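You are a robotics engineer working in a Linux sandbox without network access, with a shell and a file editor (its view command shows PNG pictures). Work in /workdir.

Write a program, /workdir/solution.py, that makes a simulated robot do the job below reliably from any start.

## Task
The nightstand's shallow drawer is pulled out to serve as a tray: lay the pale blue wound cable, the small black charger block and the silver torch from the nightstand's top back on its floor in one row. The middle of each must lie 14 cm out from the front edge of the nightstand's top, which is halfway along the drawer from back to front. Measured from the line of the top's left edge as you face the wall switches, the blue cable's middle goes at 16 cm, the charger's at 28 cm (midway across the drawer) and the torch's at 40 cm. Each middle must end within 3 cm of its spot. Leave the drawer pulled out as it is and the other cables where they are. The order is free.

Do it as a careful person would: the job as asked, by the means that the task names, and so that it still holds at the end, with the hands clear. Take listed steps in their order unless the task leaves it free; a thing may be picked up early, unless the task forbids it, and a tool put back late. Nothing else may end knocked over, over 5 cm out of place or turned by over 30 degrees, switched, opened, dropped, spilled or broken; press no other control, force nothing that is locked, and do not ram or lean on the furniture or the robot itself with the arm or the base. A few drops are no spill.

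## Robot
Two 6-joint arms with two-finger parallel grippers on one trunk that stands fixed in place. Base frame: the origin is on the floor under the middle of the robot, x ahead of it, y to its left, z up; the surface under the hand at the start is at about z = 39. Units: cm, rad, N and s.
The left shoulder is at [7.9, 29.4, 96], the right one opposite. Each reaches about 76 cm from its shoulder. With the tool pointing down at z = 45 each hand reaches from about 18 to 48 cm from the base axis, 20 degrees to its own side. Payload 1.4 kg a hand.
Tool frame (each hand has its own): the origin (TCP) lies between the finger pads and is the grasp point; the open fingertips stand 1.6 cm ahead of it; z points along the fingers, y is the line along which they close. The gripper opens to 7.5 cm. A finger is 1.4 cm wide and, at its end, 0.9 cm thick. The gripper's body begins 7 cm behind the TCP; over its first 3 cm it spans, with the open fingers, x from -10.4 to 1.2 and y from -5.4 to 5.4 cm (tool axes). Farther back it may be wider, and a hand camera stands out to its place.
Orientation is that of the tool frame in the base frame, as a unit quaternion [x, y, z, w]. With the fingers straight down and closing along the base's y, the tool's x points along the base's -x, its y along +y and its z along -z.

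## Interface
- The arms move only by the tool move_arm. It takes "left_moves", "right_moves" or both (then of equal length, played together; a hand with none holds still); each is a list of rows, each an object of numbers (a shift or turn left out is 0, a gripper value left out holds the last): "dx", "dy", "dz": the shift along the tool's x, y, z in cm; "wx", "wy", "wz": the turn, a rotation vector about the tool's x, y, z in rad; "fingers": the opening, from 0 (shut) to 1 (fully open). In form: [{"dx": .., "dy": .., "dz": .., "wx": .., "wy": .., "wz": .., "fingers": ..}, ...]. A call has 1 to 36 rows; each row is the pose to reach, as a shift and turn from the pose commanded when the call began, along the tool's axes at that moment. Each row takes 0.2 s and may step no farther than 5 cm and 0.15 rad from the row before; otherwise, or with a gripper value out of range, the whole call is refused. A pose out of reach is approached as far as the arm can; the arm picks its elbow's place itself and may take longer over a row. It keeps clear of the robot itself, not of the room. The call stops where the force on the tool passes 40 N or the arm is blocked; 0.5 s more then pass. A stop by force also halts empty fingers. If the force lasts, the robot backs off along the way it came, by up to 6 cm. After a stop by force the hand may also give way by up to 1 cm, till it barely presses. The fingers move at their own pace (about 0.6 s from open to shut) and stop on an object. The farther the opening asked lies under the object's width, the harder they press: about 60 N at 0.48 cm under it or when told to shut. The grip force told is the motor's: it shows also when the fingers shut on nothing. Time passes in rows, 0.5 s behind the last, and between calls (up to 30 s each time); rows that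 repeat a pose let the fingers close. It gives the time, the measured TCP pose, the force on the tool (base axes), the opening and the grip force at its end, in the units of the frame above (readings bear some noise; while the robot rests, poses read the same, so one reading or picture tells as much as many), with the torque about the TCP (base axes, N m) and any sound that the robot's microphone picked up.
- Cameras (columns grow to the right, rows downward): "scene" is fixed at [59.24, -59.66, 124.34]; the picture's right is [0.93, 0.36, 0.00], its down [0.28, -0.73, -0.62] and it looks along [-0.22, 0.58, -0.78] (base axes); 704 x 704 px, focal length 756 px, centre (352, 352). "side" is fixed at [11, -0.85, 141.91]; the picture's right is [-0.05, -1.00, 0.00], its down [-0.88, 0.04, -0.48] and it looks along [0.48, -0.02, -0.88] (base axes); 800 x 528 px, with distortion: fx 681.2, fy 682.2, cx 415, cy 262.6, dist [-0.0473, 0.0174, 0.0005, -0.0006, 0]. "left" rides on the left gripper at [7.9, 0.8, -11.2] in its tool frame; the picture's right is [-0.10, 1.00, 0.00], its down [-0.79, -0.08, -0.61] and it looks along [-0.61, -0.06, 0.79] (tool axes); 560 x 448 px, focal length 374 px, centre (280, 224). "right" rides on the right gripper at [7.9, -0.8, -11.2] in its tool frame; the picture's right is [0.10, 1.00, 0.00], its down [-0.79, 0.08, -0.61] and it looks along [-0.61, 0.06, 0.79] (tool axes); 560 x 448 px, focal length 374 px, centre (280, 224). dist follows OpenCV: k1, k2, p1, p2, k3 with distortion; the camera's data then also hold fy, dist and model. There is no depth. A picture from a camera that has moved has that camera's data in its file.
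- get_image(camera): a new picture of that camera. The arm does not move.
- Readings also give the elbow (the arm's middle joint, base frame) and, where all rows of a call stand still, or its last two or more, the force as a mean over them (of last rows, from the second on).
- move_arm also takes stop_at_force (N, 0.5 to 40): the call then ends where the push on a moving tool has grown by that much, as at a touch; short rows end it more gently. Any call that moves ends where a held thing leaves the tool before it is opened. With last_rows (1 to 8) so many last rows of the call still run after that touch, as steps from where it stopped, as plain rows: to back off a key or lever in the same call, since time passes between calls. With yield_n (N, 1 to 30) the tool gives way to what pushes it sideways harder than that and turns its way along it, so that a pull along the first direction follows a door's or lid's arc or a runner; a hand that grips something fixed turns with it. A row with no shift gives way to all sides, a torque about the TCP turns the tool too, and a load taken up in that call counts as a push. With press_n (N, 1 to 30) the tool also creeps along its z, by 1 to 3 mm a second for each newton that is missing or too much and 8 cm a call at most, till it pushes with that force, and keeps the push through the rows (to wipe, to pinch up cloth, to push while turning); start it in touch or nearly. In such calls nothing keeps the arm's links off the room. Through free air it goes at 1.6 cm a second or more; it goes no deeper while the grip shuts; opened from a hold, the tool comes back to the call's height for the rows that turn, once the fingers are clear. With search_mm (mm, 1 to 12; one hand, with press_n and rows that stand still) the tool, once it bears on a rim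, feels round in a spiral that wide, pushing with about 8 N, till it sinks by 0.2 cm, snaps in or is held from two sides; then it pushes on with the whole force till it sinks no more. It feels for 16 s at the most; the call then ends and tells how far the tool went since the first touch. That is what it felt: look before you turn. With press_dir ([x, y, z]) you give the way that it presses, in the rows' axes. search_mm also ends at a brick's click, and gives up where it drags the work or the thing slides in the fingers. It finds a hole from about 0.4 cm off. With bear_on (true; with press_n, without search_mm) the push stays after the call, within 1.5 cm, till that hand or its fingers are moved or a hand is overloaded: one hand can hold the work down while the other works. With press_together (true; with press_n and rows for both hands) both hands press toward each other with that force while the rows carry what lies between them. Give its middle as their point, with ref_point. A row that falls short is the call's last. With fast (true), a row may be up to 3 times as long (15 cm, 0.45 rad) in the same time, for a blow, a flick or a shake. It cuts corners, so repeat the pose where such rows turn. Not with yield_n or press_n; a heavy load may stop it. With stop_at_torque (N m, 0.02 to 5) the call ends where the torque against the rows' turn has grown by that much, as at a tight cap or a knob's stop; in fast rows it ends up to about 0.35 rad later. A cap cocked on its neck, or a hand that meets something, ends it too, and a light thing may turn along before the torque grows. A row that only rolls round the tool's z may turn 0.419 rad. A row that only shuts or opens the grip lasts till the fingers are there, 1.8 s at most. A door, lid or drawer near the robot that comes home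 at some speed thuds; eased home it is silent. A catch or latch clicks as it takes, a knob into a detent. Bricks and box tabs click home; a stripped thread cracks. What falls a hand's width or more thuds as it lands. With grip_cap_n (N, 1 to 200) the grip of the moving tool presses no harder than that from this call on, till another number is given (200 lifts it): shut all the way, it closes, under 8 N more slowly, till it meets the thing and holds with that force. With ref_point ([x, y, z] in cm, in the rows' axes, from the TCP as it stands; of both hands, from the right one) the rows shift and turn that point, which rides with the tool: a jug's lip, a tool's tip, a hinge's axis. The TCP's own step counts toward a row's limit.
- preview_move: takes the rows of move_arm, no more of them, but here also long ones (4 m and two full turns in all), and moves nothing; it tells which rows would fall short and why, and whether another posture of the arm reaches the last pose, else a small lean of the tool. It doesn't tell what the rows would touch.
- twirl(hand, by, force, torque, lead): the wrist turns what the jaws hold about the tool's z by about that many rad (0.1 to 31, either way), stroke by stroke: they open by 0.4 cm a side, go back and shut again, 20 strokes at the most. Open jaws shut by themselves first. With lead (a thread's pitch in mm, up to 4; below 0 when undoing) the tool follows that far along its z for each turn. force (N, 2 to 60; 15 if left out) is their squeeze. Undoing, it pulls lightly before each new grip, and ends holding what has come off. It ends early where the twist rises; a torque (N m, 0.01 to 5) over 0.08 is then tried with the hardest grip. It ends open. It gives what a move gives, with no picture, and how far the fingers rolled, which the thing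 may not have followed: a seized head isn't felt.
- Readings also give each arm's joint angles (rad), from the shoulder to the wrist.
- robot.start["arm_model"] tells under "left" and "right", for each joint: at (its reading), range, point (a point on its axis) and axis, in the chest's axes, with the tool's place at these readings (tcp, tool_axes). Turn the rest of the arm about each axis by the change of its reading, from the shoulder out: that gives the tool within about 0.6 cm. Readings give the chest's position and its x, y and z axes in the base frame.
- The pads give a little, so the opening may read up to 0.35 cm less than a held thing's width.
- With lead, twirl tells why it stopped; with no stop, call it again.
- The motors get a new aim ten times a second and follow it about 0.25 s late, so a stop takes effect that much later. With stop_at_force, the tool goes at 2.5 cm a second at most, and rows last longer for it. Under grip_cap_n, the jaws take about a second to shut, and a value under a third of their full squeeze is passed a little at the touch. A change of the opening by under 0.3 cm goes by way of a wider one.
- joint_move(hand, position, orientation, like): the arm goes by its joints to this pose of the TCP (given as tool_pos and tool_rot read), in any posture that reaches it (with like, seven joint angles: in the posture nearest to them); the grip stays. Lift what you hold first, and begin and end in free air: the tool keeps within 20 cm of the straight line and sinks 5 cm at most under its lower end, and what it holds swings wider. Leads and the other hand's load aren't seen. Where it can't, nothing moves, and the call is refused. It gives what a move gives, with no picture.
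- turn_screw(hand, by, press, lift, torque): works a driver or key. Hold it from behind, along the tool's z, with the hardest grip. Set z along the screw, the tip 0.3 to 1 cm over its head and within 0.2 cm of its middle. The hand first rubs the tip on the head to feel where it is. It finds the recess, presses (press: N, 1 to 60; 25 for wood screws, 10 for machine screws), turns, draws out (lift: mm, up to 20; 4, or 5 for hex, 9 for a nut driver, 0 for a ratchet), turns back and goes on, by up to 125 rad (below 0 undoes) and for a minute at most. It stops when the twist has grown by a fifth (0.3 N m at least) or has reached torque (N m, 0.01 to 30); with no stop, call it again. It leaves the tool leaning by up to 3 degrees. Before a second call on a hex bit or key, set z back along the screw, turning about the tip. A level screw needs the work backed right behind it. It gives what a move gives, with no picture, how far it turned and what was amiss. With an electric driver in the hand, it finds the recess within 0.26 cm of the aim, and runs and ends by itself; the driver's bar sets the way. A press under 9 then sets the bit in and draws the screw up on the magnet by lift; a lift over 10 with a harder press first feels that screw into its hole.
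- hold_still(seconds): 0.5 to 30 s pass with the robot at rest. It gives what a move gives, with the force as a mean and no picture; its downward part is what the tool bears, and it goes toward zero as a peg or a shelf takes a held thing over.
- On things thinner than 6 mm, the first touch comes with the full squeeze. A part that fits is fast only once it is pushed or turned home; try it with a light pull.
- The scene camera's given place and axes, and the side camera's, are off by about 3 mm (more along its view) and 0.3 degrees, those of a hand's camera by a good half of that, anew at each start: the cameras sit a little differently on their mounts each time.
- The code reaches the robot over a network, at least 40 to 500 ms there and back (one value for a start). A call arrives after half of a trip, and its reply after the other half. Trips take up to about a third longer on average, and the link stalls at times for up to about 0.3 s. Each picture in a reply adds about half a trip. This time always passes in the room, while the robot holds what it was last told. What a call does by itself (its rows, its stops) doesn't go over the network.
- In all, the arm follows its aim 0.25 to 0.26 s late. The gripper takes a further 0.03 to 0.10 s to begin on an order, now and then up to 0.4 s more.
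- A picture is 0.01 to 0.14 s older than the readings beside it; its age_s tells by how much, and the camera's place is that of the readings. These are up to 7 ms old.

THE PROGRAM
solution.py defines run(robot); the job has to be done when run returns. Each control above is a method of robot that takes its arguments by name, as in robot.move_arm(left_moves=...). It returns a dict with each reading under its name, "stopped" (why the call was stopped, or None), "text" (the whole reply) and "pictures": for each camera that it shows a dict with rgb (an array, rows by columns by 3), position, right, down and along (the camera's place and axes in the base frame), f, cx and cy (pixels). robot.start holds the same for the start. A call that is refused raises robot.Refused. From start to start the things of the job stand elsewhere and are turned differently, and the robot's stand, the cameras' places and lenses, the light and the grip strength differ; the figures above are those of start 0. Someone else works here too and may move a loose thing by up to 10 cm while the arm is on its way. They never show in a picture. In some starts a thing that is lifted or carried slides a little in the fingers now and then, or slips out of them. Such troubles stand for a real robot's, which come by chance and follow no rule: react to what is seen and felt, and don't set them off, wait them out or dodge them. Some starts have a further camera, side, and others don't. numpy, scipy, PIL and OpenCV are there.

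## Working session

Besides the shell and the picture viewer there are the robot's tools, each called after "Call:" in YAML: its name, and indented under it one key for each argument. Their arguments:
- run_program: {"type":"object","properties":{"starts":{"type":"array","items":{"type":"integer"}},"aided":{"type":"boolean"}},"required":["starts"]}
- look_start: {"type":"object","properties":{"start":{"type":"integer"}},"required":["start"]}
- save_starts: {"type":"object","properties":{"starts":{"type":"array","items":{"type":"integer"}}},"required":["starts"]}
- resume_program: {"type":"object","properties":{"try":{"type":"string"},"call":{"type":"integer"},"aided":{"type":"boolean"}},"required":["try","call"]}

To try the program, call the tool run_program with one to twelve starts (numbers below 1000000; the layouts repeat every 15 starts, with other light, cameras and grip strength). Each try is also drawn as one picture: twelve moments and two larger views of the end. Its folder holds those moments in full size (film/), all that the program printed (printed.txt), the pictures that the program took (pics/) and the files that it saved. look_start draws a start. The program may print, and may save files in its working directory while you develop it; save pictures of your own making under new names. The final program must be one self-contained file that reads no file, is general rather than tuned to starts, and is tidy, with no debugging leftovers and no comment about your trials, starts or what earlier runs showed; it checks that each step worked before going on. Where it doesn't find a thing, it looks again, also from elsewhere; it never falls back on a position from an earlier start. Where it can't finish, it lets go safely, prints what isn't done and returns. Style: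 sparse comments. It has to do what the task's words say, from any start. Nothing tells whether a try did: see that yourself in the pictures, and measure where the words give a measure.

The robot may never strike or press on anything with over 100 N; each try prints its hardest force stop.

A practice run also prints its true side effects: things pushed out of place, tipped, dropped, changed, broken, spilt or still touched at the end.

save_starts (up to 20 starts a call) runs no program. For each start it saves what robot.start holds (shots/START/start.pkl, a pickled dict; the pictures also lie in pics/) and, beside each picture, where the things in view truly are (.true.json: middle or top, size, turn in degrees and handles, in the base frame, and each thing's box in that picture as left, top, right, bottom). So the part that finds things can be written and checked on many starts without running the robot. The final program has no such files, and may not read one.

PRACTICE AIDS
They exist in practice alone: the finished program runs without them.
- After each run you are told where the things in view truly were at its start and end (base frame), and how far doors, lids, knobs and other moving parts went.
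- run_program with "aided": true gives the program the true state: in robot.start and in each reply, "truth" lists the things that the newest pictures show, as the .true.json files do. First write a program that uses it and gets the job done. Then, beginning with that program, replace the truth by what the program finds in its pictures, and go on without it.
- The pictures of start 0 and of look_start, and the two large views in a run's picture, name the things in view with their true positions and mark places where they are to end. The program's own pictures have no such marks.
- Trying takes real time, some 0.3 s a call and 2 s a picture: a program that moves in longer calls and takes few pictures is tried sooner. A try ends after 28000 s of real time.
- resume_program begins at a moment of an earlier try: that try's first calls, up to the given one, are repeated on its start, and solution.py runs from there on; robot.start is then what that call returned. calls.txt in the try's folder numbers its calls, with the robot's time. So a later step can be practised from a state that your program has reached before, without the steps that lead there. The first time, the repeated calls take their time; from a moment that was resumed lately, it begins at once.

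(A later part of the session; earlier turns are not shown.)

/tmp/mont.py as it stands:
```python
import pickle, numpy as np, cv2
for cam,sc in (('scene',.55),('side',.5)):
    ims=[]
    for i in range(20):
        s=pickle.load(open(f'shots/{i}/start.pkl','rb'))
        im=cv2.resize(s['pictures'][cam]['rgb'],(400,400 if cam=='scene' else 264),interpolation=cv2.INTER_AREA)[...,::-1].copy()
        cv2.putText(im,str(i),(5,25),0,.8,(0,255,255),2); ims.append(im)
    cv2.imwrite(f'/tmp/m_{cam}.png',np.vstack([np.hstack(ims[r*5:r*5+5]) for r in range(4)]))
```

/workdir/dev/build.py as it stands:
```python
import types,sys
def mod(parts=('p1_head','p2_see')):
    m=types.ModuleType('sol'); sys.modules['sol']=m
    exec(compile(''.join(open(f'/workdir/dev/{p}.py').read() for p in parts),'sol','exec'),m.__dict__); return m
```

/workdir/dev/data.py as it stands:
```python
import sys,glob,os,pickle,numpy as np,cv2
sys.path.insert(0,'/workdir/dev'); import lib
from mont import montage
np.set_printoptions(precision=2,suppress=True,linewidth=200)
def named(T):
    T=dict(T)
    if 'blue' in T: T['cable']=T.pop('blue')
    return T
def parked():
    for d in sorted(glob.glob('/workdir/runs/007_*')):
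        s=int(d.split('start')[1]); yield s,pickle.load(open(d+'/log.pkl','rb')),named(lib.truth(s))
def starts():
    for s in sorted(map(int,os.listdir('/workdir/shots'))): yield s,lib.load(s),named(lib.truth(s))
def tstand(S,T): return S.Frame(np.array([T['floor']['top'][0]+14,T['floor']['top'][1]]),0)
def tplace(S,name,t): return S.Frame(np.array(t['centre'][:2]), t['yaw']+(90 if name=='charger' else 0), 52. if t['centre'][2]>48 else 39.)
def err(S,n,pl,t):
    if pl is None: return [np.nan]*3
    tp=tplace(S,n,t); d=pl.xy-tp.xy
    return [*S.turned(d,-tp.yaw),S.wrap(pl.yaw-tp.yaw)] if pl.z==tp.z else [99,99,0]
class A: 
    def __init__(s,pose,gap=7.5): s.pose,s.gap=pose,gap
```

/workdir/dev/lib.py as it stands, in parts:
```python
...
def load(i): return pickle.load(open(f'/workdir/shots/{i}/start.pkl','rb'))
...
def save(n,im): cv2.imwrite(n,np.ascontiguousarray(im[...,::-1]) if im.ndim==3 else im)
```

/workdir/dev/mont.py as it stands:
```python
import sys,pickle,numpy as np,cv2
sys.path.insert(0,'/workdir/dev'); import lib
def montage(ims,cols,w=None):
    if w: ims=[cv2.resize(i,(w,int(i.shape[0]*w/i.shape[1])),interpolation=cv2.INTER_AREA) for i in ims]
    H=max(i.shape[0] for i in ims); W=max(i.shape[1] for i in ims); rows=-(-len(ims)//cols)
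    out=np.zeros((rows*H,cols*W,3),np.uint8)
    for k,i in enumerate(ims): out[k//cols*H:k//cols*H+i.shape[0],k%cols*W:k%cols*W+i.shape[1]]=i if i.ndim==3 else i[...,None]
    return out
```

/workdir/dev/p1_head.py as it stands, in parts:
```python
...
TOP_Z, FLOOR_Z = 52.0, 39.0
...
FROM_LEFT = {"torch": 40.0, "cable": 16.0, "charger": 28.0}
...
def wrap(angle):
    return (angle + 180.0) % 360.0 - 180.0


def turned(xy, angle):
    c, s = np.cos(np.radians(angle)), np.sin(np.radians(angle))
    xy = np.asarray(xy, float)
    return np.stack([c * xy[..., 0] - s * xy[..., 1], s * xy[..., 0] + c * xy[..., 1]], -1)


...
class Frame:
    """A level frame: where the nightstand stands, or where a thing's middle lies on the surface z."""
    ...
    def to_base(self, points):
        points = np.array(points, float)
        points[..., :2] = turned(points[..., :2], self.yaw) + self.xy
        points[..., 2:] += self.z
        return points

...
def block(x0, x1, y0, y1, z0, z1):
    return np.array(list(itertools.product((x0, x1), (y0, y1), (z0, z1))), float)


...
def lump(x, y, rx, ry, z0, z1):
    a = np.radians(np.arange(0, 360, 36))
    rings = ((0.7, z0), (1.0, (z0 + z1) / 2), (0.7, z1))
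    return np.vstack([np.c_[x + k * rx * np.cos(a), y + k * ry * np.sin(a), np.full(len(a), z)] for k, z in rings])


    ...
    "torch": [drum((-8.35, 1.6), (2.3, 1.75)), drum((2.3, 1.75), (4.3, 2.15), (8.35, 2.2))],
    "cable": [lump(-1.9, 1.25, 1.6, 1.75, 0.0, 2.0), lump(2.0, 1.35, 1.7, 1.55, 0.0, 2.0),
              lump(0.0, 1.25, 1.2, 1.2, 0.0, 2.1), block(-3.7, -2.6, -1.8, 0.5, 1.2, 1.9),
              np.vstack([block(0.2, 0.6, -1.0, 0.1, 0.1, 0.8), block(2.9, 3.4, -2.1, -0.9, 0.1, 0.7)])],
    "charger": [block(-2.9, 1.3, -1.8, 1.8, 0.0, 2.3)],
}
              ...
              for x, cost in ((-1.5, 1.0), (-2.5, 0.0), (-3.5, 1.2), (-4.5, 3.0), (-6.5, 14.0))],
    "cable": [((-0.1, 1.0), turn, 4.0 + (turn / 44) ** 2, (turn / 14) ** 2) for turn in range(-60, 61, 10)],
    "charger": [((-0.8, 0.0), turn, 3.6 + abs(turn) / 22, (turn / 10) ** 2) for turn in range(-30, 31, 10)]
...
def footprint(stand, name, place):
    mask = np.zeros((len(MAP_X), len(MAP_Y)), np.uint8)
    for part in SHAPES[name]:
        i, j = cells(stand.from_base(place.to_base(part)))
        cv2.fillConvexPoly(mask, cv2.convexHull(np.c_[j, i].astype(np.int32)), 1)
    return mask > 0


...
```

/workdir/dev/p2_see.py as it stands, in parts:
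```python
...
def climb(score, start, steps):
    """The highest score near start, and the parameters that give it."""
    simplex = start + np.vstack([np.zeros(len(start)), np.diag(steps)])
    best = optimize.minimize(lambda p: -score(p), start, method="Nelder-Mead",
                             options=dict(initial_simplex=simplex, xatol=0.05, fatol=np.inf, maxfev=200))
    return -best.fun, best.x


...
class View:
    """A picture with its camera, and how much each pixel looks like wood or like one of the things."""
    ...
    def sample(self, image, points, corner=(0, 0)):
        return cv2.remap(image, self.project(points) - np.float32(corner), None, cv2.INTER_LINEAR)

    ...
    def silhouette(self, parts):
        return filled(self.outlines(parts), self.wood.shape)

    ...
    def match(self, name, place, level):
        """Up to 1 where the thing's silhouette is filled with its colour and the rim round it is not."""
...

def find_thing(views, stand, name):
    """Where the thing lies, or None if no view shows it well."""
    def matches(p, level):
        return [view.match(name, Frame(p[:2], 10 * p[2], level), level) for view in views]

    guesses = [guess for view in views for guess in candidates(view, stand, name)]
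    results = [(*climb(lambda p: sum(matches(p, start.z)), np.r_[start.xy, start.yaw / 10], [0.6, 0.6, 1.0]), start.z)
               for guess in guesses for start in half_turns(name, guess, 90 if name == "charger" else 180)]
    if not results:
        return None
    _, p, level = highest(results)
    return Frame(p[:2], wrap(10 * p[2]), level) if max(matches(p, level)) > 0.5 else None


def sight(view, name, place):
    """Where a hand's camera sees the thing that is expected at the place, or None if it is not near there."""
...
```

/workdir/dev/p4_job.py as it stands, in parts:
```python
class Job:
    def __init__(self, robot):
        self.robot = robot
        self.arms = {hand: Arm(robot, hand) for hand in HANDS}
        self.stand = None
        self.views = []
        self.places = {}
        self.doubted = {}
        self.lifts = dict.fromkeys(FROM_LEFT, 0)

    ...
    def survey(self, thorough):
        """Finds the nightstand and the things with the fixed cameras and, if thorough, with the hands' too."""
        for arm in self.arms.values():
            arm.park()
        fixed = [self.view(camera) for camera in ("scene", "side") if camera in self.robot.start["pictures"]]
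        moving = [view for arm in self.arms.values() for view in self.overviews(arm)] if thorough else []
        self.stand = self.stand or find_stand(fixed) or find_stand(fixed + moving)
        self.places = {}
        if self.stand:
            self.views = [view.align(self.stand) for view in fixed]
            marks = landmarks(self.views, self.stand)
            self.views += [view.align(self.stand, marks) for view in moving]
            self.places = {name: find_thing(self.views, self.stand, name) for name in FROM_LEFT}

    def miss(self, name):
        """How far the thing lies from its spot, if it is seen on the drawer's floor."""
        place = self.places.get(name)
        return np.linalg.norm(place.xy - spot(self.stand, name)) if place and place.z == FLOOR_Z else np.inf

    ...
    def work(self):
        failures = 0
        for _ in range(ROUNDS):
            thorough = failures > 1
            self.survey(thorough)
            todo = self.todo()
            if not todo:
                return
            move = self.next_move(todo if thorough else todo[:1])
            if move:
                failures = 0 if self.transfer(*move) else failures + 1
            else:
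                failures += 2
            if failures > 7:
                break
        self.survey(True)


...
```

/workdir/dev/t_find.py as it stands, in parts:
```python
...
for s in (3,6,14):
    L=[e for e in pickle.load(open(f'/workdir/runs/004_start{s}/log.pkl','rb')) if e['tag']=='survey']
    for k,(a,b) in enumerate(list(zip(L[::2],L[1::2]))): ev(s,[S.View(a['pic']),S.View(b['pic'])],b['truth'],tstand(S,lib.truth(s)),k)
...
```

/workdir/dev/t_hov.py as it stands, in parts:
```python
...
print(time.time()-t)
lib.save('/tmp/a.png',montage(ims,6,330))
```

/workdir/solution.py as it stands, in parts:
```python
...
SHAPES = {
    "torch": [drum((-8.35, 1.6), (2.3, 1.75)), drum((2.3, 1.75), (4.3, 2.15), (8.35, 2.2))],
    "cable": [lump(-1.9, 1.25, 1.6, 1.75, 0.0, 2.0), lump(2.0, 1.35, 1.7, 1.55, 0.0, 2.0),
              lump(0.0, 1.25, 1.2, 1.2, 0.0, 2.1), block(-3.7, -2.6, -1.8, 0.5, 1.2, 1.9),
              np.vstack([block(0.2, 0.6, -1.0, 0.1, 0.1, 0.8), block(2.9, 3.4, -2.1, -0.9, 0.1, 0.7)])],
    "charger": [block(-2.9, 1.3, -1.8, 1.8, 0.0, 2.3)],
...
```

```bash
cd /workdir/dev; python - <<'E'
s=open('p1_head.py').read()
old=s[s.index('    "cable": [lump('):s.index('    "charger": [block(')]
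s=s.replace(old,'''    "cable": [lump(-1.9, 0.9, 1.6, 1.75, 0.0, 2.0), lump(2.0, 1.0, 1.7, 1.55, 0.0, 2.0),
              lump(0.0, 0.9, 1.2, 1.2, 0.0, 2.1), block(-3.7, -2.6, -2.15, 0.15, 1.2, 1.9),
              np.vstack([block(0.2, 0.6, -1.35, -0.25, 0.1, 0.8), block(2.9, 3.4, -2.45, -1.25, 0.1, 0.7)])],
''')
s=s.replace("((-0.1, 1.0), turn","((-0.1, 0.65), turn")
open('p1_head.py','w').write(s)
s=open('p2_see.py').read()
s=s.replace('''def find_thing(views, stand, name):
    """Where the thing lies, or None if no view shows it well."""''','''def find_thing(views, stand, name, least_match):
    """Where the thing lies, or None if no view shows it well enough."""''').replace("max(matches(p, level)) > 0.5","max(matches(p, level)) > least_match")
open('p2_see.py','w').write(s)
s=open('p4_job.py').read()
s=s.replace("find_thing(self.views, self.stand, name) for","find_thing(self.views, self.stand, name, 0.5 if thorough else 0.6)\n                           for")
s=s.replace("thorough = failures > 1\n",'thorough = failures > 1 or len(self.cameras) < 2\n')
s=s.replace('''for camera in ("scene", "side") if camera in self.robot.start["pictures"]]''','for camera in self.cameras]')
s=s.replace('''        self.stand = None
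''','''        self.cameras = [camera for camera in ("scene", "side") if camera in robot.start["pictures"]]
        self.stand = None
''')
open('p4_job.py','w').write(s)
E
cat > dev_tail.py <<'E'


import pickle, time
np.set_printoptions(precision=1, suppress=True, linewidth=200)
LOG, TR, ST = [], {}, dict(pics=0)
def truth_things(reply):
    out = {}
    for t in reply.get('truth', []):
        n = t['name']
        if n == 'wound cable': n = {7.4: 'cable', 9.6: 'white', 10.2: 'dark'}.get(max(t['size']), 'other')
        if n == 'nightstand drawer': n = 'floor' if 'top' in t else 'drawer'
        out[n] = t
    return out
def tplace(name):
    t = TR.get(name)
    return t and Frame(np.array(t['centre'][:2]), t['yaw'] + (90 if name == 'charger' else 0), TOP_Z if t['centre'][2] > 48 else FLOOR_Z)
def note(*a):
    with open('trace.txt', 'a') as f: print(*a, file=f)
def _view(self, camera):
    r = self.robot.get_image(camera=camera); TR.update(truth_things(r))
    LOG.append(dict(cam=camera, pic=r['pictures'][camera], truth=dict(TR), poses={h: a.pose.copy() for h, a in self.arms.items()}, gaps={h: a.gap for h, a in self.arms.items()}))
    return View(r['pictures'][camera], self.arms.get(camera))
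Job.view = _view
def wrapf(owner, name, after):
    f = getattr(owner, name) if not isinstance(owner, dict) else owner[name]
    def g(*a, **k):
        r = f(*a, **k); after(r, *a, **k); return r
    if isinstance(owner, dict): owner[name] = g
    else: setattr(owner, name, g)
def a_survey(r, self, thorough):
    out = []
    for n in FROM_LEFT:
        p, t = self.places.get(n), tplace(n)
        out.append(f"{n[:5]} " + ("None" if p is None else f"{p.xy}{p.yaw:.0f} m{self.miss(n):.1f}" + (f" e{np.linalg.norm(p.xy - t.xy):.1f}/{wrap(p.yaw - t.yaw):.0f}" if t else "")))
    note(f"#{len(LOG)} survey{'T' if thorough else ''}", *out)
wrapf(Job, 'survey', a_survey)
wrapf(globals(), 'plan', lambda r, room, name, place: note('  plan', name, r and (r[0].hand, r[0].pose, round(r[0].gap, 1), r[1])))
def a_sight(r, view, name, place):
    t = tplace(name); LOG[-1].update(name=name, expect=(place.xy, place.yaw, place.z), seen=r and (r.xy, r.yaw, r.z))
    hd = LOG[-1]['poses'][LOG[-1]['cam']][3]
    note(f'  #{len(LOG)} sight', r and (turned(r.xy - place.xy, -hd), round(wrap(r.yaw - place.yaw)), round(r.z - place.z, 1)), 'vs truth', r and t and (turned(r.xy - t.xy, -hd), round(wrap(r.yaw - t.yaw))))
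wrapf(globals(), 'sight', a_sight)
wrapf(Arm, 'touch_down', lambda r, self, goal: note('  touch', r and round(r, 2), (self.pose - goal)))
wrapf(Arm, 'set_gap', lambda r, self, gap: note('  gap', self.gap, self.pose - self.aim))
_print = print
def print(*a, file=None, **k):
    _print(*a, file=file, **k)
    if file is None: note('  >>', *a)
_run = run
def run(robot):
    if NO_SIDE: robot.start['pictures'].pop('side')
    try: _run(robot)
    finally: pickle.dump(LOG, open('log.pkl', 'wb'))
E
cat > mk.sh <<'E'
#!/bin/bash
# mk.sh [dev|noside]
cd /workdir/dev
cat p1_head.py p2_see.py p3_arm.py p4_job.py > ../solution.py
if [ -n "$1" ]; then cat dev_tail.py >> ../solution.py; echo "NO_SIDE = $([ $1 = noside ] && echo True || echo False)" >> ../solution.py; fi
python -m py_compile ../solution.py
E
chmod +x mk.sh; ./mk.sh dev; python -m pyflakes ../solution.py 2>&1 | head
```

```text
python3.13: No module named pyflakes
```

Call:
run_program:
  starts: [3,6,14]
  aided: true

```text
start 3: the program ran to its end; ended at 226 s after 143 calls; force stops 0; side effects: none; picture: runs/008_start3/film.png
truly, at the start (base frame, cm): charger middle [51.7, 7.0, 53.1], turned -90.0 degrees; nightstand drawer top [33.0, 0.0, 39.0], turned -90.0 degrees; torch middle [69.7, -25.2, 54.2], turned 0.0 degrees; wound cable middle [50.9, 16.3, 52.9], turned 28.0 degrees; small plug middle [56.8, 0.4, 52.3], turned 123.0 degrees; wound cable middle [55.4, -7.1, 53.4], turned -139.0 degrees; nightstand drawer middle [35.0, 0.0, 41.9], slid to 30.0 (shut 0.0, open 30.0); charging cable middle [75.0, 2.9, 52.3]; wound cable middle [41.8, -17.9, 40.1], turned -90.0 degrees
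truly, at the end (base frame, cm): charger middle [32.7, 0.0, 40.1], turned -135.0 degrees; nightstand drawer top [33.0, 0.0, 39.0], turned -90.0 degrees; torch middle [33.4, -11.5, 41.2], turned 29.0 degrees; wound cable middle [33.2, 12.0, 39.9], turned 14.0 degrees; handset cord middle [7.2, -63.3, 55.9]; star key middle [27.3, -63.4, 58.5], slid to -0.0 (shut 0.0, open 0.2); zero key middle [27.3, -65.6, 58.5], slid to -0.0 (shut 0.0, open 0.2); hash key middle [27.3, -67.8, 58.5], slid to -0.0 (shut 0.0, open 0.2); seven key middle [29.7, -63.4, 58.5], slid to -0.0 (shut 0.0, open 0.2); handset middle [31.4, -57.7, 60.6], turned -90.0 degrees; eight key middle [29.7, -65.6, 58.5], slid to -0.0 (shut 0.0, open 0.2); nine key middle [29.7, -67.8, 58.5], slid to -0.0 (shut 0.0, open 0.2); four key middle [32.1, -63.4, 58.5], slid to -0.0 (shut 0.0, open 0.2); five key middle [32.1, -65.6, 58.5], slid to -0.0 (shut 0.0, open 0.2); six key middle [32.1, -67.8, 58.5], slid to -0.0 (shut 0.0, open 0.2); telephone middle [31.5, -62.5, 57.1], turned -90.0 degrees
truly, parts that move: nightstand drawer slides from 0 (shut) to 300 (open) mm: 300 at the start, 300 to 300 on the way, 300 at the end; one key slides from 0 (shut) to 2 (open) mm: -0 at the start, -0 to -0 on the way, -0 at the end; four key slides from 0 (shut) to 2 (open) mm: -0 at the start, -0 to -0 on the way, -0 at the end; seven key slides from 0 (shut) to 2 (open) mm: -0 at the start, -0 to -0 on the way, -0 at the end; star key slides from 0 (shut) to 2 (open) mm: -0 at the start, -0 to -0 on the way, -0 at the end; two key slides from 0 (shut) to 2 (open) mm: -0 at the start, -0 to -0 on the way, -0 at the end; zero key slides from 0 (shut) to 2 (open) mm: -0 at the start, -0 to -0 on the way, -0 at the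 end; hash key slides from 0 (shut) to 2 (open) mm: -0 at the start, -0 to -0 on the way, -0 at the end
torch 0.7509149862434522
cable 0.6636045098629074
charger 1.3112718012138076

start 6: the program ran to its end; ended at 341 s after 185 calls; force stops 0; side effects: none; picture: runs/008_start6/film.png
truly, at the start (base frame, cm): charger middle [56.7, 2.0, 53.1], turned -90.0 degrees; nightstand drawer top [38.0, -5.0, 39.0], turned -90.0 degrees; torch middle [67.4, -30.6, 54.2], turned 0.0 degrees; wound cable middle [58.7, 12.4, 52.9], turned 166.0 degrees; wound cable middle [60.4, -12.1, 53.4], turned -139.0 degrees; small plug middle [61.8, -4.7, 52.3], turned 123.0 degrees; nightstand drawer middle [40.0, -5.0, 41.9], slid to 30.0 (shut 0.0, open 30.0)
truly, at the end (base frame, cm): charger middle [38.4, -4.2, 40.1], turned -141.0 degrees; nightstand drawer top [38.2, -5.0, 39.0], turned -90.0 degrees; torch middle [38.6, -16.4, 41.2], turned 23.0 degrees; wound cable middle [38.1, 8.5, 39.9], turned -130.0 degrees; handset cord middle [12.2, -68.3, 55.9]; hash key middle [32.3, -72.8, 58.5], slid to -0.0 (shut 0.0, open 0.2); handset middle [36.4, -62.7, 60.6], turned -90.0 degrees
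truly, parts that move: nightstand drawer slides from 0 (shut) to 300 (open) mm: 300 at the start, 298.1 to 300 on the way, 298.1 at the end; night light switch turns from -4 (shut) to 4 (open) degrees: -4.5 at the start, -4.5 to -4.5 on the way, -4.5 at the end; window bed lamp switch turns from -4 (shut) to 4 (open) degrees: -4.5 at the start, -4.5 to -4.5 on the way, -4.5 at the end; wall bed lamp switch turns from -4 (shut) to 4 (open) degrees: -4.5 at the start, -4.5 to -4.5 on the way, -4.5 at the end; room light switch turns from -4 (shut) to 4 (open) degrees: 4.5 at the start, 4.5 to 4.5 on the way, 4.5 at the end; please clean switch turns from -4 (shut) to 4 (open) degrees: -4.5 at the start, -4.5 to -4.5 on the way, -4.5 at the end; hall light switch turns from -4 (shut) to 4 (open) degrees: 4.5 at the start, 4.5 to 4.5 on the way, 4.5 at the end; hash key slides from 0 (shut) to 2 (open) mm: -0 at the start, -0 to -0 on the way, -0 at the end
The torch does not lie as the survey showed.
torch 0.730580257632986
cable 1.2851585366276455
charger 0.8825051430621628

start 14: the program ran to its end; ended at 375 s after 197 calls; force stops 0; side effects: none; picture: runs/008_start14/film.png
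truly, at the start (base frame, cm): charger middle [61.7, 7.0, 53.1], turned -90.0 degrees; nightstand drawer top [43.0, 0.0, 39.0], turned -90.0 degrees; torch middle [67.7, -22.6, 54.2], turned 0.0 degrees; wound cable middle [60.5, 15.8, 52.9], turned -83.0 degrees; nightstand drawer middle [45.0, 0.0, 41.9], slid to 30.0 (shut 0.0, open 30.0); wound cable middle [65.4, -7.1, 53.4], turned -139.0 degrees; handset middle [41.4, -57.7, 60.6], turned -90.0 degrees; small plug middle [66.8, 0.3, 52.3], turned 123.0 degrees
truly, at the end (base frame, cm): charger middle [61.7, 7.0, 53.1], turned -90.0 degrees; nightstand drawer top [43.0, 0.0, 39.0], turned -90.0 degrees; torch middle [77.4, -24.2, 54.2], turned -3.0 degrees; wound cable middle [61.1, 15.6, 52.9], turned -92.0 degrees; handset cord middle [17.2, -63.3, 55.9]
truly, parts that move: nightstand drawer slides from 0 (shut) to 300 (open) mm: 300 at the start, 300 to 300 on the way, 300 at the end; night light switch turns from -4 (shut) to 4 (open) degrees: -4.5 at the start, -4.5 to -4.5 on the way, -4.5 at the end; window bed lamp switch turns from -4 (shut) to 4 (open) degrees: -4.5 at the start, -4.5 to -4.5 on the way, -4.5 at the end; wall bed lamp switch turns from -4 (shut) to 4 (open) degrees: -4.5 at the start, -4.5 to -4.5 on the way, -4.5 at the end; hall light switch turns from -4 (shut) to 4 (open) degrees: 4.5 at the start, 4.5 to 4.5 on the way, 4.5 at the end; room light switch turns from -4 (shut) to 4 (open) degrees: 4.5 at the start, 4.5 to 4.5 on the way, 4.5 at the end
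The torch does not lie as the survey showed.
The fingers met something above the cable.
The fingers met something above the cable.
The fingers met something above the cable.
The fingers met something above the cable.
The fingers met something above the cable.
torch inf
cable inf
charger inf
```

```bash
cd /workdir; cat runs/008_start14/trace.txt | cut -c1-220; echo; cat runs/008_start6/trace.txt | cut -c1-200
```

```text
#2 survey torch [ 67.7 -22.9]0 minf e0.3/0 cable [60.6 15.2]-86 minf e0.6/-3 charg [61.8  6.7]1 minf e0.3/1
  plan torch ('right', array([ 65.2, -22.9,  53.9,   0.4,  40. ,   0. ]), 6.6, array([ 45.3, -10.1,  40.9,  40.4,  40. ,   0. ]))
  #3 sight None vs truth None
  >> The torch does not lie as the survey showed.
#5 survey torch [ 77.4 -24.5]-2 minf e0.3/1 cable [60.6 15.1]-85 minf e0.7/-2 charg [61.9  6.7]1 minf e0.4/1
  plan torch None
#11 surveyT torch [ 77.5 -24.6]-2 minf e0.4/1 cable [60.8 15.1]-84 minf e0.8/-1 charg [61.8  6.6]0 minf e0.4/0
  plan torch None
  plan cable ('left', array([ 61.5,  15.2,  54.2, -53.9,  36. ,   4. ]), 7.5, array([42.6, 11.9, 41.2, 46.1, 36. ,  4. ]))
  #12 sight (array([0.7, 0. ]), 3, np.float64(0.5)) vs truth (array([ 1.4, -0.2]), 2)
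  #13 sight (array([0.1, 0.1]), -2, np.float64(0.3)) vs truth (array([ 1.5, -0.1]), -1)
  touch 1.22 [-0.4 -0.   1.3 -0.1  0.3  0.2]
  >> The fingers met something above the cable.
#19 surveyT torch [ 77.6 -24.7]-2 minf e0.5/1 cable [60.9 14.9]-86 minf e0.9/1 charg [61.8  6.6]0 minf e0.4/0
  plan torch None
  plan cable ('left', array([ 61.5,  15.1,  54.2, -55.9,  36. ,   4. ]), 7.5, array([42.6, 11.9, 41.2, 44.1, 36. ,  4. ]))
  #20 sight (array([0.7, 0.1]), 1, np.float64(0.4)) vs truth (array([ 1.5, -0. ]), 2)
  #21 sight (array([-0.3, -0.1]), -2, np.float64(0.4)) vs truth (array([ 1.3, -0.1]), 1)
  touch 1.24 [-0.8 -0.   0.6  0.4 -0.2 -0.6]
  >> The fingers met something above the cable.
#27 surveyT torch [ 77.7 -24.7]-2 minf e0.5/1 cable [61.4 14.7]-84 minf e0.8/1 charg [61.9  6.7]2 minf e0.4/2
  plan torch None
  plan cable ('left', array([ 62.1,  14.9,  54.2, -53.7,  36. ,   4. ]), 7.5, array([42.6, 11.9, 41.2, 46.3, 36. ,  4. ]))
  #28 sight (array([1.1, 0.1]), 2, np.float64(0.2)) vs truth (array([ 1.9, -0. ]), 3)
  #29 sight (array([-0.3,  0. ]), 1, np.float64(0.2)) vs truth (array([1.5, 0. ]), 4)
  touch 1.29 [-0.4 -0.   1.4 -0.1  0.1  0.3]
  >> The fingers met something above the cable.
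#35 surveyT torch [ 77.5 -24.6]-2 minf e0.5/1 cable [61.3 14.6]-89 minf e0.8/0 charg [61.9  6.6]2 minf e0.4/2
  plan torch None
  plan cable ('left', array([ 62. ,  14.7,  54.2, -58.7,  36. ,   4. ]), 7.5, array([43.4, 11.9, 41.2, 41.3, 36. ,  4. ]))
  #36 sight (array([ 0.6, -0.2]), 3, np.float64(0.7)) vs truth (array([ 1.4, -0.3]), 3)
  #37 sight (array([0.1, 0.3]), -3, np.float64(0.2)) vs truth (array([1.5, 0. ]), 0)
  touch 1.23 [-1.2  0.2  0.6  0.6 -0.4 -1.1]
  >> The fingers met something above the cable.
#43 surveyT torch [ 77.5 -24.5]-2 minf e0.4/1 cable [61.5 15. ]-87 minf e0.7/1 charg [61.8  6.6]2 minf e0.4/2
  plan torch None
  plan cable ('left', array([ 62.1,  15.2,  54.2, -56.8,  36. ,   4. ]), 7.5, array([43.3, 11.9, 41.2, 43.2, 36. ,  4. ]))
  #44 sight (array([1.2, 0.2]), 1, np.float64(-0.0)) vs truth (array([1.9, 0. ]), 2)
  #45 sight (array([-0.3, -0. ]), 1, np.float64(0.1)) vs truth (array([1.7, 0. ]), 3)
  touch 1.21 [-0.6 -0.1  1.3 -0.   0.1  0. ]
  >> The fingers met something above the cable.
#51 surveyT torch [ 77.4 -24.6]-2 minf e0.4/1 cable [61.3 14.9]-93 minf e0.7/-1 charg [61.7  6.6]1 minf e0.4/1
  >> torch inf
  >> cable inf
  >> charger inf

#2 survey torch [ 67.2 -31. ]1 minf e0.4/1 cable [58.4 11.7]164 minf e0.8/-2 charg [56.7  1.6]-2 minf e0.4/-2
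  plan torch ('right', array([ 64.7, -31. ,  54. ,   1.2,  36. ,   0. ]), 6.6, array([ 40.1, -15. ,  41. ,  41.2,  36. ,   0. ]))
  #3 sight None vs truth None
  >> The torch does not lie as the survey showed.
#5 survey torch [ 72.4 -24.8]12 minf e0.6/0 cable [58.5 11.7]163 minf e0.7/-3 charg [56.7  1.6]-1 minf e0.4/-1
  plan torch ('right', array([ 68. , -25.8,  54.5,  12. ,  48. , -14. ]), 6.6, array([ 39.2, -14.9,  41.5,  52. ,  48. , -14. ]))
  #6 sight (array([0.6, 0.7]), -1, np.float64(0.0)) vs truth (array([0.2, 0.2]), -1)
  #7 sight (array([ 0.9, -0. ]), 0, np.float64(0.0)) vs truth (array([1.1, 0.2]), -1)
  touch -0.47 [-0.3  0.  -0.3  0.4  0.7 -0.2]
  gap 2.84 [-0.1 -0.1 -0.3 -0.1  0.2  0.2]
  touch -0.59 [ 0.4  0.2 -0.6 -0.9 -1.4  0.8]
  gap 6.6 [-0.4 -0.3 -0.3 -1.  -1.4  0.7]
#9 survey torch [ 43.5 -11.4]43 m8.2 e0.4/1 cable [58.4 11.7]164 minf e0.8/-2 charg [56.7  1.6]-1 minf e0.4/-1
  plan torch ('right', array([ 41. , -13.7,  41.4,  42.8,  12. ,  -7. ]), 6.6, array([ 36.1, -19.7,  41.4,  42.8,  12. ,  -7. ]))
  #10 sight (array([1.3, 0.5]), -1, np.float64(-0.4)) vs truth (array([1.1, 0.3]), 0)
  #11 sight (array([0.1, 0.2]), 1, np.float64(-0.5)) vs truth (array([1.1, 0.4]), 1)
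  touch -0.41 [-0.1 -0.  -0.3 -0.2  1.1  0.1]
  gap 2.89 [-0.1 -0.2 -0.3 -0.2  0.2  0.3]
  touch -0.55 [ 0.5  0.2 -0.5  0.   0.4 -0.4]
  gap 6.59 [-0.3 -0.3 -0.1  0.3 -0.7 -0.7]
#13 survey torch [ 40.  -16.9]44 m2.1 e0.5/1 cable [58.5 11.7]166 minf e0.7/0 charg [56.8  1.6]-3 minf e0.4/-3
  plan torch ('right', array([ 38.2, -18.6,  40.9,  44.5,   0. ,   0. ]), 6.6, array([ 35.7, -18.4,  40.9,  24.5,   0. ,   0. ]))
  #14 sight (array([1. , 0.8]), -2, np.float64(-0.5)) vs truth (array([0.8, 0.4]), 0)
  #15 sight (array([0., 0.]), 1, np.float64(-0.4)) vs truth (array([0.8, 0.4]), 1)
  touch -0.32 [-0.6 -0.3 -0.3 -0.1 -0.3 -0. ]
  gap 2.92 [-0.4 -0.3 -0.1 -0.1 -0.7  0. ]
  touch -0.25 [-0.2 -0.  -0.2  0.1 -0.1 -0.1]
  gap 6.59 [-0.7 -0.  -0.3  0.1 -0.6  0.3]
#17 survey torch [ 38.4 -16.8]23 m0.7 e0.4/-0 cable [58.7 11.8]165 minf e0.6/-1 charg [56.8  1.6]-3 minf e0.4/-3
  plan cable ('left', array([ 58.6,  11.1,  54. , -15.4,  28. ,   0. ]), 7.2, array([38.7,  6.3, 41. , 44.6, 28. ,  0. ]))
  #18 sight (array([ 0.1, -0.5]), 1, np.float64(0.5)) vs truth (array([ 0.2, -1.1]), -1)
  #19 sight (array([ 0.2, -0. ]), -1, np.float64(0.3)) vs truth (array([ 0.4, -1.2]), -2)
  touch 0.19 [ 0.  -0.1  0.3  0.   1.  -0.2]
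  gap 2.54 [ 0.1  0.  -0.2 -0.1  0.  -0. ]
  touch 0.17 [-0.2  0.2  0.2  0.1 -0.3 -0.4]
  gap 7.14 [-1.1  1.3  0.1 -2.5  0.8  4.5]
#21 survey torch [ 38.6 -16.8]23 m0.8 e0.4/-0 cable [37.9  7.8]-132 m1.2 e0.7/-2 charg [56.6  1.6]-1 minf e0.4/-1
  plan charger ('left', array([55.8,  1.6, 54. , -1.2, 36. ,  0. ]), 6.8, array([ 37.6,  -4.7,  41. , -51.2,  36. ,   0. ]))
  #22 sight (array([ 1.2, -1.4]), 6, np.float64(-0.1)) vs truth (array([ 1.1, -1.8]), 5)
  #23 sight (array([-0.7,  0.2]), 5, np.float64(0.3)) vs truth (array([ 0.4, -1.6]), 10)
  touch 0.67 [-0.   0.1  0.8  0.4  0.9 -0.4]
  gap 3.49 [-0.   0.1 -0.3  0.5  0.1 -0.4]
  touch 0.79 [-0.1  0.2  0.8  0.2  0.3  0. ]
  gap 6.79 [-0.2  0.2 -0.3 -0.1 -0.1  0.4]
#25 survey torch [ 38.5 -16.8]24 m0.7 e0.4/1 cable [37.8  7.9]-133 m1.3 e0.7/-3 charg [38.3 -4.5]-51 m0.9 e0.3/-0
  >> torch 0.730580257632986
  >> cable 1.2851585366276455
  >> charger 0.8825051430621628
```

```bash
cd /workdir/dev; cat > show.py <<'E'
from data import *
import build; S=build.mod()
run=sys.argv[1]; L=pickle.load(open(f'/workdir/runs/{run}/log.pkl','rb')); ims=[]
for k in map(int,sys.argv[2:]):
    e=L[k-1]; im=lib.gam(e['pic']['rgb'],.7).copy(); v=S.View(e['pic'])
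    if e.get('seen'):
        pl=S.Frame(*e['seen']); cs,_=cv2.findContours(v.silhouette([pl.to_base(p) for p in S.SHAPES[e['name']]]),cv2.RETR_LIST,cv2.CHAIN_APPROX_NONE); cv2.drawContours(im,cs,-1,(0,255,0),1)
    cv2.putText(im,str(k),(5,20),0,.7,(255,255,0),2); ims.append(im)
lib.save('/tmp/a.png',montage(ims,min(len(ims),3),560))
E
python show.py 008_start14 12 13 21 29 45 50
```

```text
(no output)
```

View /tmp/a.png

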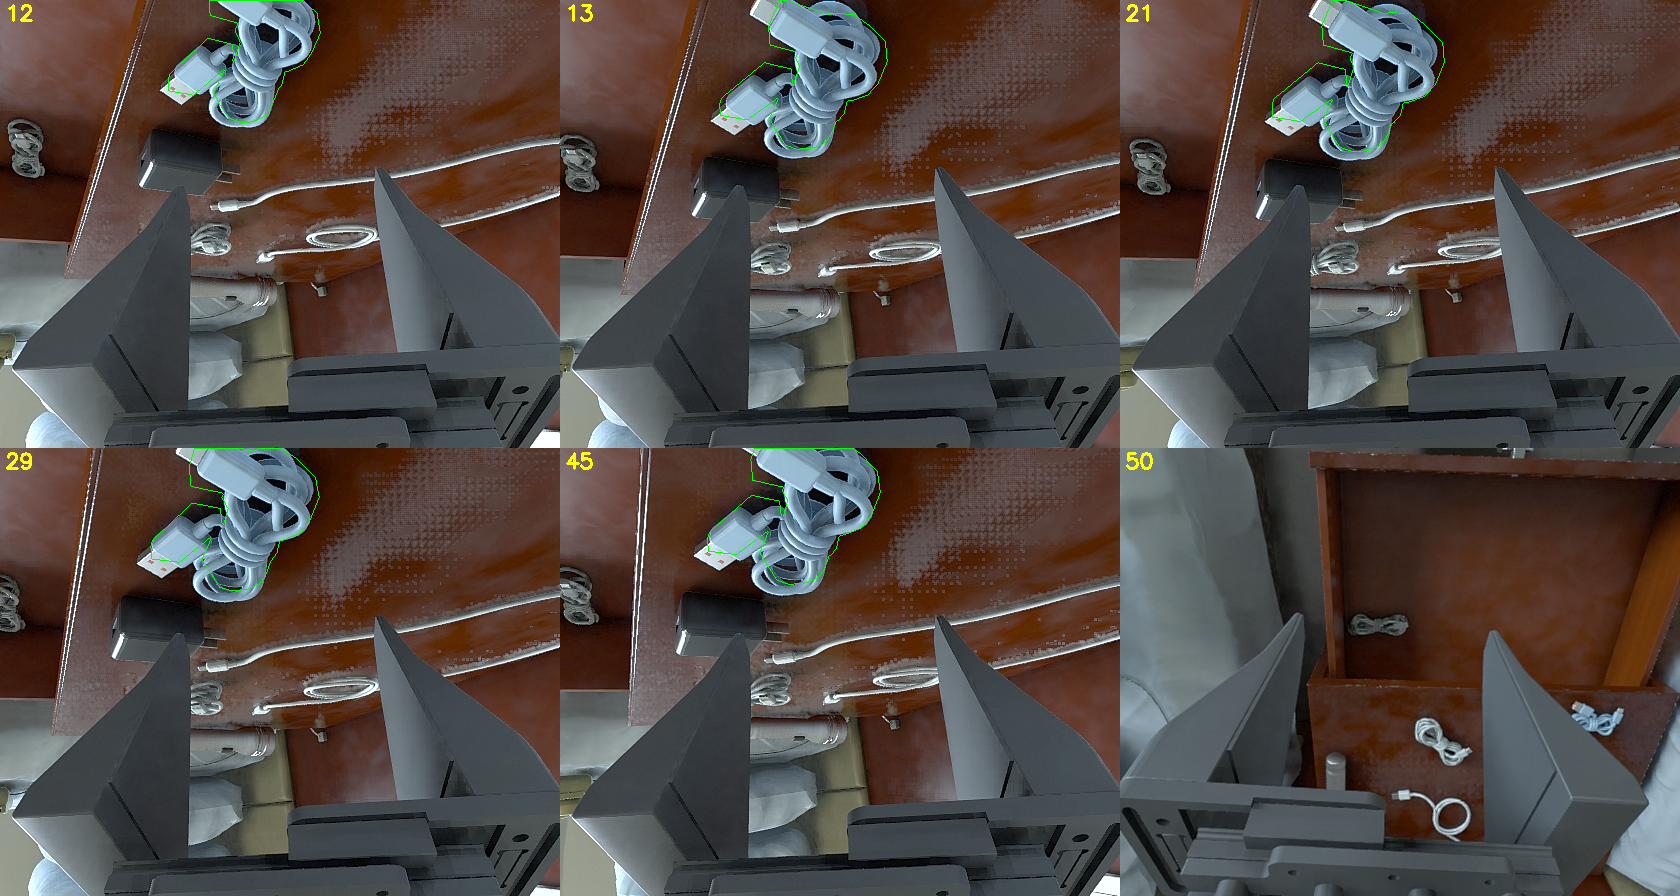

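```bash
cd /workdir/dev; cat > hovdata.py <<'E'
from data import *
import re
def hovers(S):
    """(run, index, name, entry, truth place, touch height)"""
    for s in (3,6,14):
        L=pickle.load(open(f'/workdir/runs/004_start{s}/log.pkl','rb'))
        D=[float(x) if x!='None' else None for x in re.findall(r'   down (\S+)',open(f'/workdir/runs/004_start{s}/printed.txt').read())]; j=0
        for k,e in enumerate(L):
            if e['tag']=='down':
                for f in L[k-1:k]: yield f'004_{s}',k,e['name'],f,tplace(S,e['name'],f['truth'][e['name']]),D[j]
                j+=1
    for d in sorted(glob.glob('/workdir/runs/0*/trace.txt')):
        L=pickle.load(open(d.replace('trace.txt','log.pkl'),'rb')); pend=[]
        for line in open(d):
            m=re.match(r'  #(\d+) sight',line)
            if m: pend.append(int(m[1]))
            elif 'survey' in line: pend=[]
            elif line.startswith('  touch') and 'None' not in line:
                for k in pend:
                    e=L[k-1]
                    if e['name'] in e['truth']: yield d.split('/')[-2].replace('start',''),k,e['name'],e,tplace(S,e['name'],e['truth'][e['name']]),float(line.split()[1])
                pend=[]
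E
cat > t_z.py <<'E'
from hovdata import *
import build; S=build.mod()
R={}
for run,k,n,e,tp,touch in hovers(S):
    pose=e['poses'][e['cam']]; v=S.View(e['pic'],A(pose,e['gaps'][e['cam']])); pl=S.sight(v,n,tp)
    if pl is None: continue
    ray=pl.to_base([0,0,1])-v.position; ray/=-ray[2]
    def f(p): return v.match(n,S.Frame(pl.xy+p[:2]-ray[:2]*p[3],pl.yaw+10*p[2],pl.z+p[3]),tp.z)
    val,p=S.climb(f,np.zeros(4),[.3,.3,.4,.6]); val,p=S.climb(f,p,[.2,.2,.3,.4])
    R.setdefault(n,[]).append(f"{run}#{k} t{pose[4]:.0f} h{pose[2]-tp.z:.0f}: {touch-0.0:.1f} {pl.z-tp.z:.1f} {pl.z-tp.z+p[3]:.1f} ({val:.2f})")
for n,r in R.items():
    print(n)
    for i in range(0,len(r),3): print('  ',' | '.join(r[i:i+3]))
E
time python t_z.py
```

```text
torch
   004_3#3 t45 h8: 0.0 0.3 0.3 (0.83) | 004_3#11 t6 h9: -0.2 -0.4 -0.4 (0.67) | 004_6#6 t50 h8: -0.4 -0.1 -0.6 (0.84)
   004_6#14 t0 h9: -0.3 -0.3 -0.6 (0.60) | 004_14#3 t40 h8: 0.3 0.5 0.5 (0.86) | 004_14#11 t16 h9: -0.2 -0.2 -1.7 (0.67)
   004_14#19 t6 h9: -0.3 -0.1 -1.0 (0.66) | 008_3#3 t44 h8: -0.1 0.2 0.2 (0.82) | 008_3#4 t51 h6: -0.1 0.5 0.5 (0.72)
   008_3#7 t4 h8: -0.1 -0.1 -0.2 (0.64) | 008_3#8 t5 h6: -0.1 -0.1 -0.5 (0.64) | 008_6#6 t48 h9: -0.5 0.0 -0.2 (0.84)
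   008_6#7 t49 h7: -0.5 0.0 -0.1 (0.83) | 008_6#10 t12 h9: -0.4 -0.3 -1.2 (0.61) | 008_6#11 t13 h6: -0.4 -0.4 -0.9 (0.62)
   008_6#14 t0 h8: -0.3 -0.4 -0.9 (0.66) | 008_6#15 t1 h6: -0.3 -0.3 -1.0 (0.67)
cable
   004_3#19 t5 h8: -0.2 0.5 0.5 (0.70) | 004_6#22 t30 h8: 0.3 0.8 1.2 (0.74) | 004_6#30 t5 h8: 0.1 0.4 0.3 (0.65)
   004_6#38 t15 h8: 0.5 0.2 0.5 (0.63) | 004_6#45 t15 h8: 0.6 0.2 0.4 (0.63) | 004_14#27 t25 h9: 0.3 0.1 0.4 (0.64)
   004_14#35 t-0 h10: 0.5 0.2 1.1 (0.57) | 004_14#43 t40 h9: 0.4 0.8 1.5 (0.75) | 004_14#51 t20 h9: 0.2 -0.3 0.2 (0.69)
   008_14#12 t36 h9: 1.2 0.2 1.2 (0.68) | 008_14#13 t36 h7: 1.2 0.4 1.5 (0.64) | 008_14#20 t36 h9: 1.2 0.3 1.2 (0.68)
   008_14#21 t37 h6: 1.2 0.5 1.7 (0.63) | 008_14#28 t36 h9: 1.3 0.5 1.3 (0.68) | 008_14#29 t38 h6: 1.3 0.5 1.4 (0.67)
   008_14#36 t36 h9: 1.2 0.6 1.2 (0.68) | 008_14#37 t38 h6: 1.2 0.4 1.6 (0.65) | 008_14#44 t36 h9: 1.2 0.4 1.4 (0.69)
   008_14#45 t40 h7: 1.2 0.4 1.1 (0.68) | 008_3#11 t4 h8: -0.2 0.4 0.5 (0.69) | 008_3#12 t4 h6: -0.2 0.3 0.4 (0.70)
   008_6#18 t28 h9: 0.2 0.9 1.1 (0.74) | 008_6#19 t28 h6: 0.2 0.2 0.6 (0.68)
charger
   004_3#27 t15 h8: -0.1 -0.4 -0.6 (0.94) | 004_6#52 t30 h9: 0.3 0.1 -0.5 (0.99) | 004_6#60 t26 h8: 0.4 -0.6 -1.6 (0.85)
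   004_6#68 t5 h9: -0.2 -0.5 -1.2 (0.86) | 004_14#59 t40 h9: 0.6 0.6 0.6 (0.89) | 004_14#67 t31 h8: 0.7 0.1 -0.8 (0.77)
   004_14#75 t31 h9: 0.7 -0.2 -0.8 (0.81) | 004_14#83 t26 h9: 2.8 -0.4 -1.0 (0.86) | 008_3#15 t16 h8: -0.2 -0.6 -1.0 (0.94)
   008_3#16 t16 h6: -0.2 0.0 -0.5 (0.95) | 008_6#22 t36 h8: 0.7 0.1 -0.2 (0.95) | 008_6#23 t40 h6: 0.7 0.2 0.2 (0.90)
real	0m18.999s
user	0m17.630s
sys	0m1.437s
```

```bash
cd /workdir/dev; python - <<'E'
from data import *
import build; S=build.mod()
st=S.Frame(np.zeros(2),0); m=S.footprint(st,'cable',S.Frame(np.array([10.,0]),0,52)); P=S.MAP[m]-(10,0)
for turn in range(-60,61,15):
    Q=S.turned(P,-turn); row=[]
    for a in (-2,-1,0,1,2):
        y=Q[abs(Q[:,0]-a)<1.6,1]; y2=Q[abs(Q[:,0]-a)<0.8,1]; c=S.turned([a,(y.max()+y.min())/2],turn)
        row.append(f"{np.ptp(y):.1f}/{np.ptp(y2):.1f}@({c[0]:.1f},{c[1]:.1f})")
    print(turn,*row)
L=pickle.load(open('/workdir/runs/008_start3/log.pkl','rb')); e=L[10]; pl=S.Frame(*e['seen']); v=S.View(e['pic'])
g=np.stack(np.meshgrid(np.arange(-6,6,.02),np.arange(5,-5,-.02)),-1); im=v.sample(lib.gam(e['pic']['rgb'],.7),pl.to_base(np.dstack([g,np.full(g.shape[:2],1.0)])))
for part in S.SHAPES['cable']:
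    h=cv2.convexHull(np.c_[(part[:,0]+6)*50,(5-part[:,1])*50].astype(np.int32)); cv2.polylines(im,[h],True,(0,255,0),1)
for k in range(-5,6): cv2.line(im,((k+6)*50,245),((k+6)*50,255),(255,255,0)); cv2.line(im,(295,(5-k)*50),(305,(5-k)*50),(255,255,0))
lib.save('/tmp/a.png',im)
E
```

```text
-60 7.7/6.4@(-1.1,1.7) 8.4/8.1@(-0.6,0.8) 8.4/8.4@(-0.1,-0.1) 8.4/7.9@(0.4,-1.0) 7.7/4.0@(1.1,-1.7)
-45 7.2/5.7@(-1.9,1.0) 8.0/7.4@(-0.9,0.5) 8.1/7.8@(-0.1,-0.1) 7.6/4.6@(0.8,-0.6) 4.6/4.2@(2.5,-0.3)
-30 6.1/5.4@(-2.1,0.4) 7.0/6.0@(-1.0,0.2) 7.0/4.6@(0.0,0.0) 4.5/4.5@(1.5,0.6) 4.5/4.5@(2.4,0.1)
-15 5.2/5.2@(-2.1,0.0) 5.8/3.2@(-1.0,0.1) 4.3/3.9@(0.2,0.8) 4.6/4.4@(1.2,0.5) 4.8/4.7@(2.1,0.2)
0 4.8/4.8@(-2.0,0.1) 4.8/3.2@(-1.0,0.1) 4.2/3.8@(0.0,0.4) 4.8/4.5@(1.0,0.1) 5.0/5.0@(2.0,0.0)
15 4.6/3.6@(-2.1,0.2) 4.8/3.5@(-1.1,0.4) 5.8/4.8@(-0.0,0.1) 6.0/4.8@(1.0,0.0) 5.4/5.4@(2.1,-0.1)
30 4.7/3.5@(-2.3,-0.0) 6.1/4.7@(-1.1,-0.1) 7.2/6.0@(0.1,-0.1) 7.1/6.4@(1.1,0.2) 6.2/5.5@(2.1,0.3)
45 5.3/3.2@(-2.2,-0.7) 7.8/5.8@(-0.6,-0.8) 8.0/8.0@(0.2,-0.2) 8.0/7.4@(0.9,0.5) 7.2/5.3@(1.9,1.0)
60 8.1/2.7@(-0.8,-1.9) 8.1/8.1@(-0.3,-1.0) 8.1/8.1@(0.2,-0.1) 8.1/7.6@(0.7,0.7) 7.5/5.8@(1.0,1.7)
```

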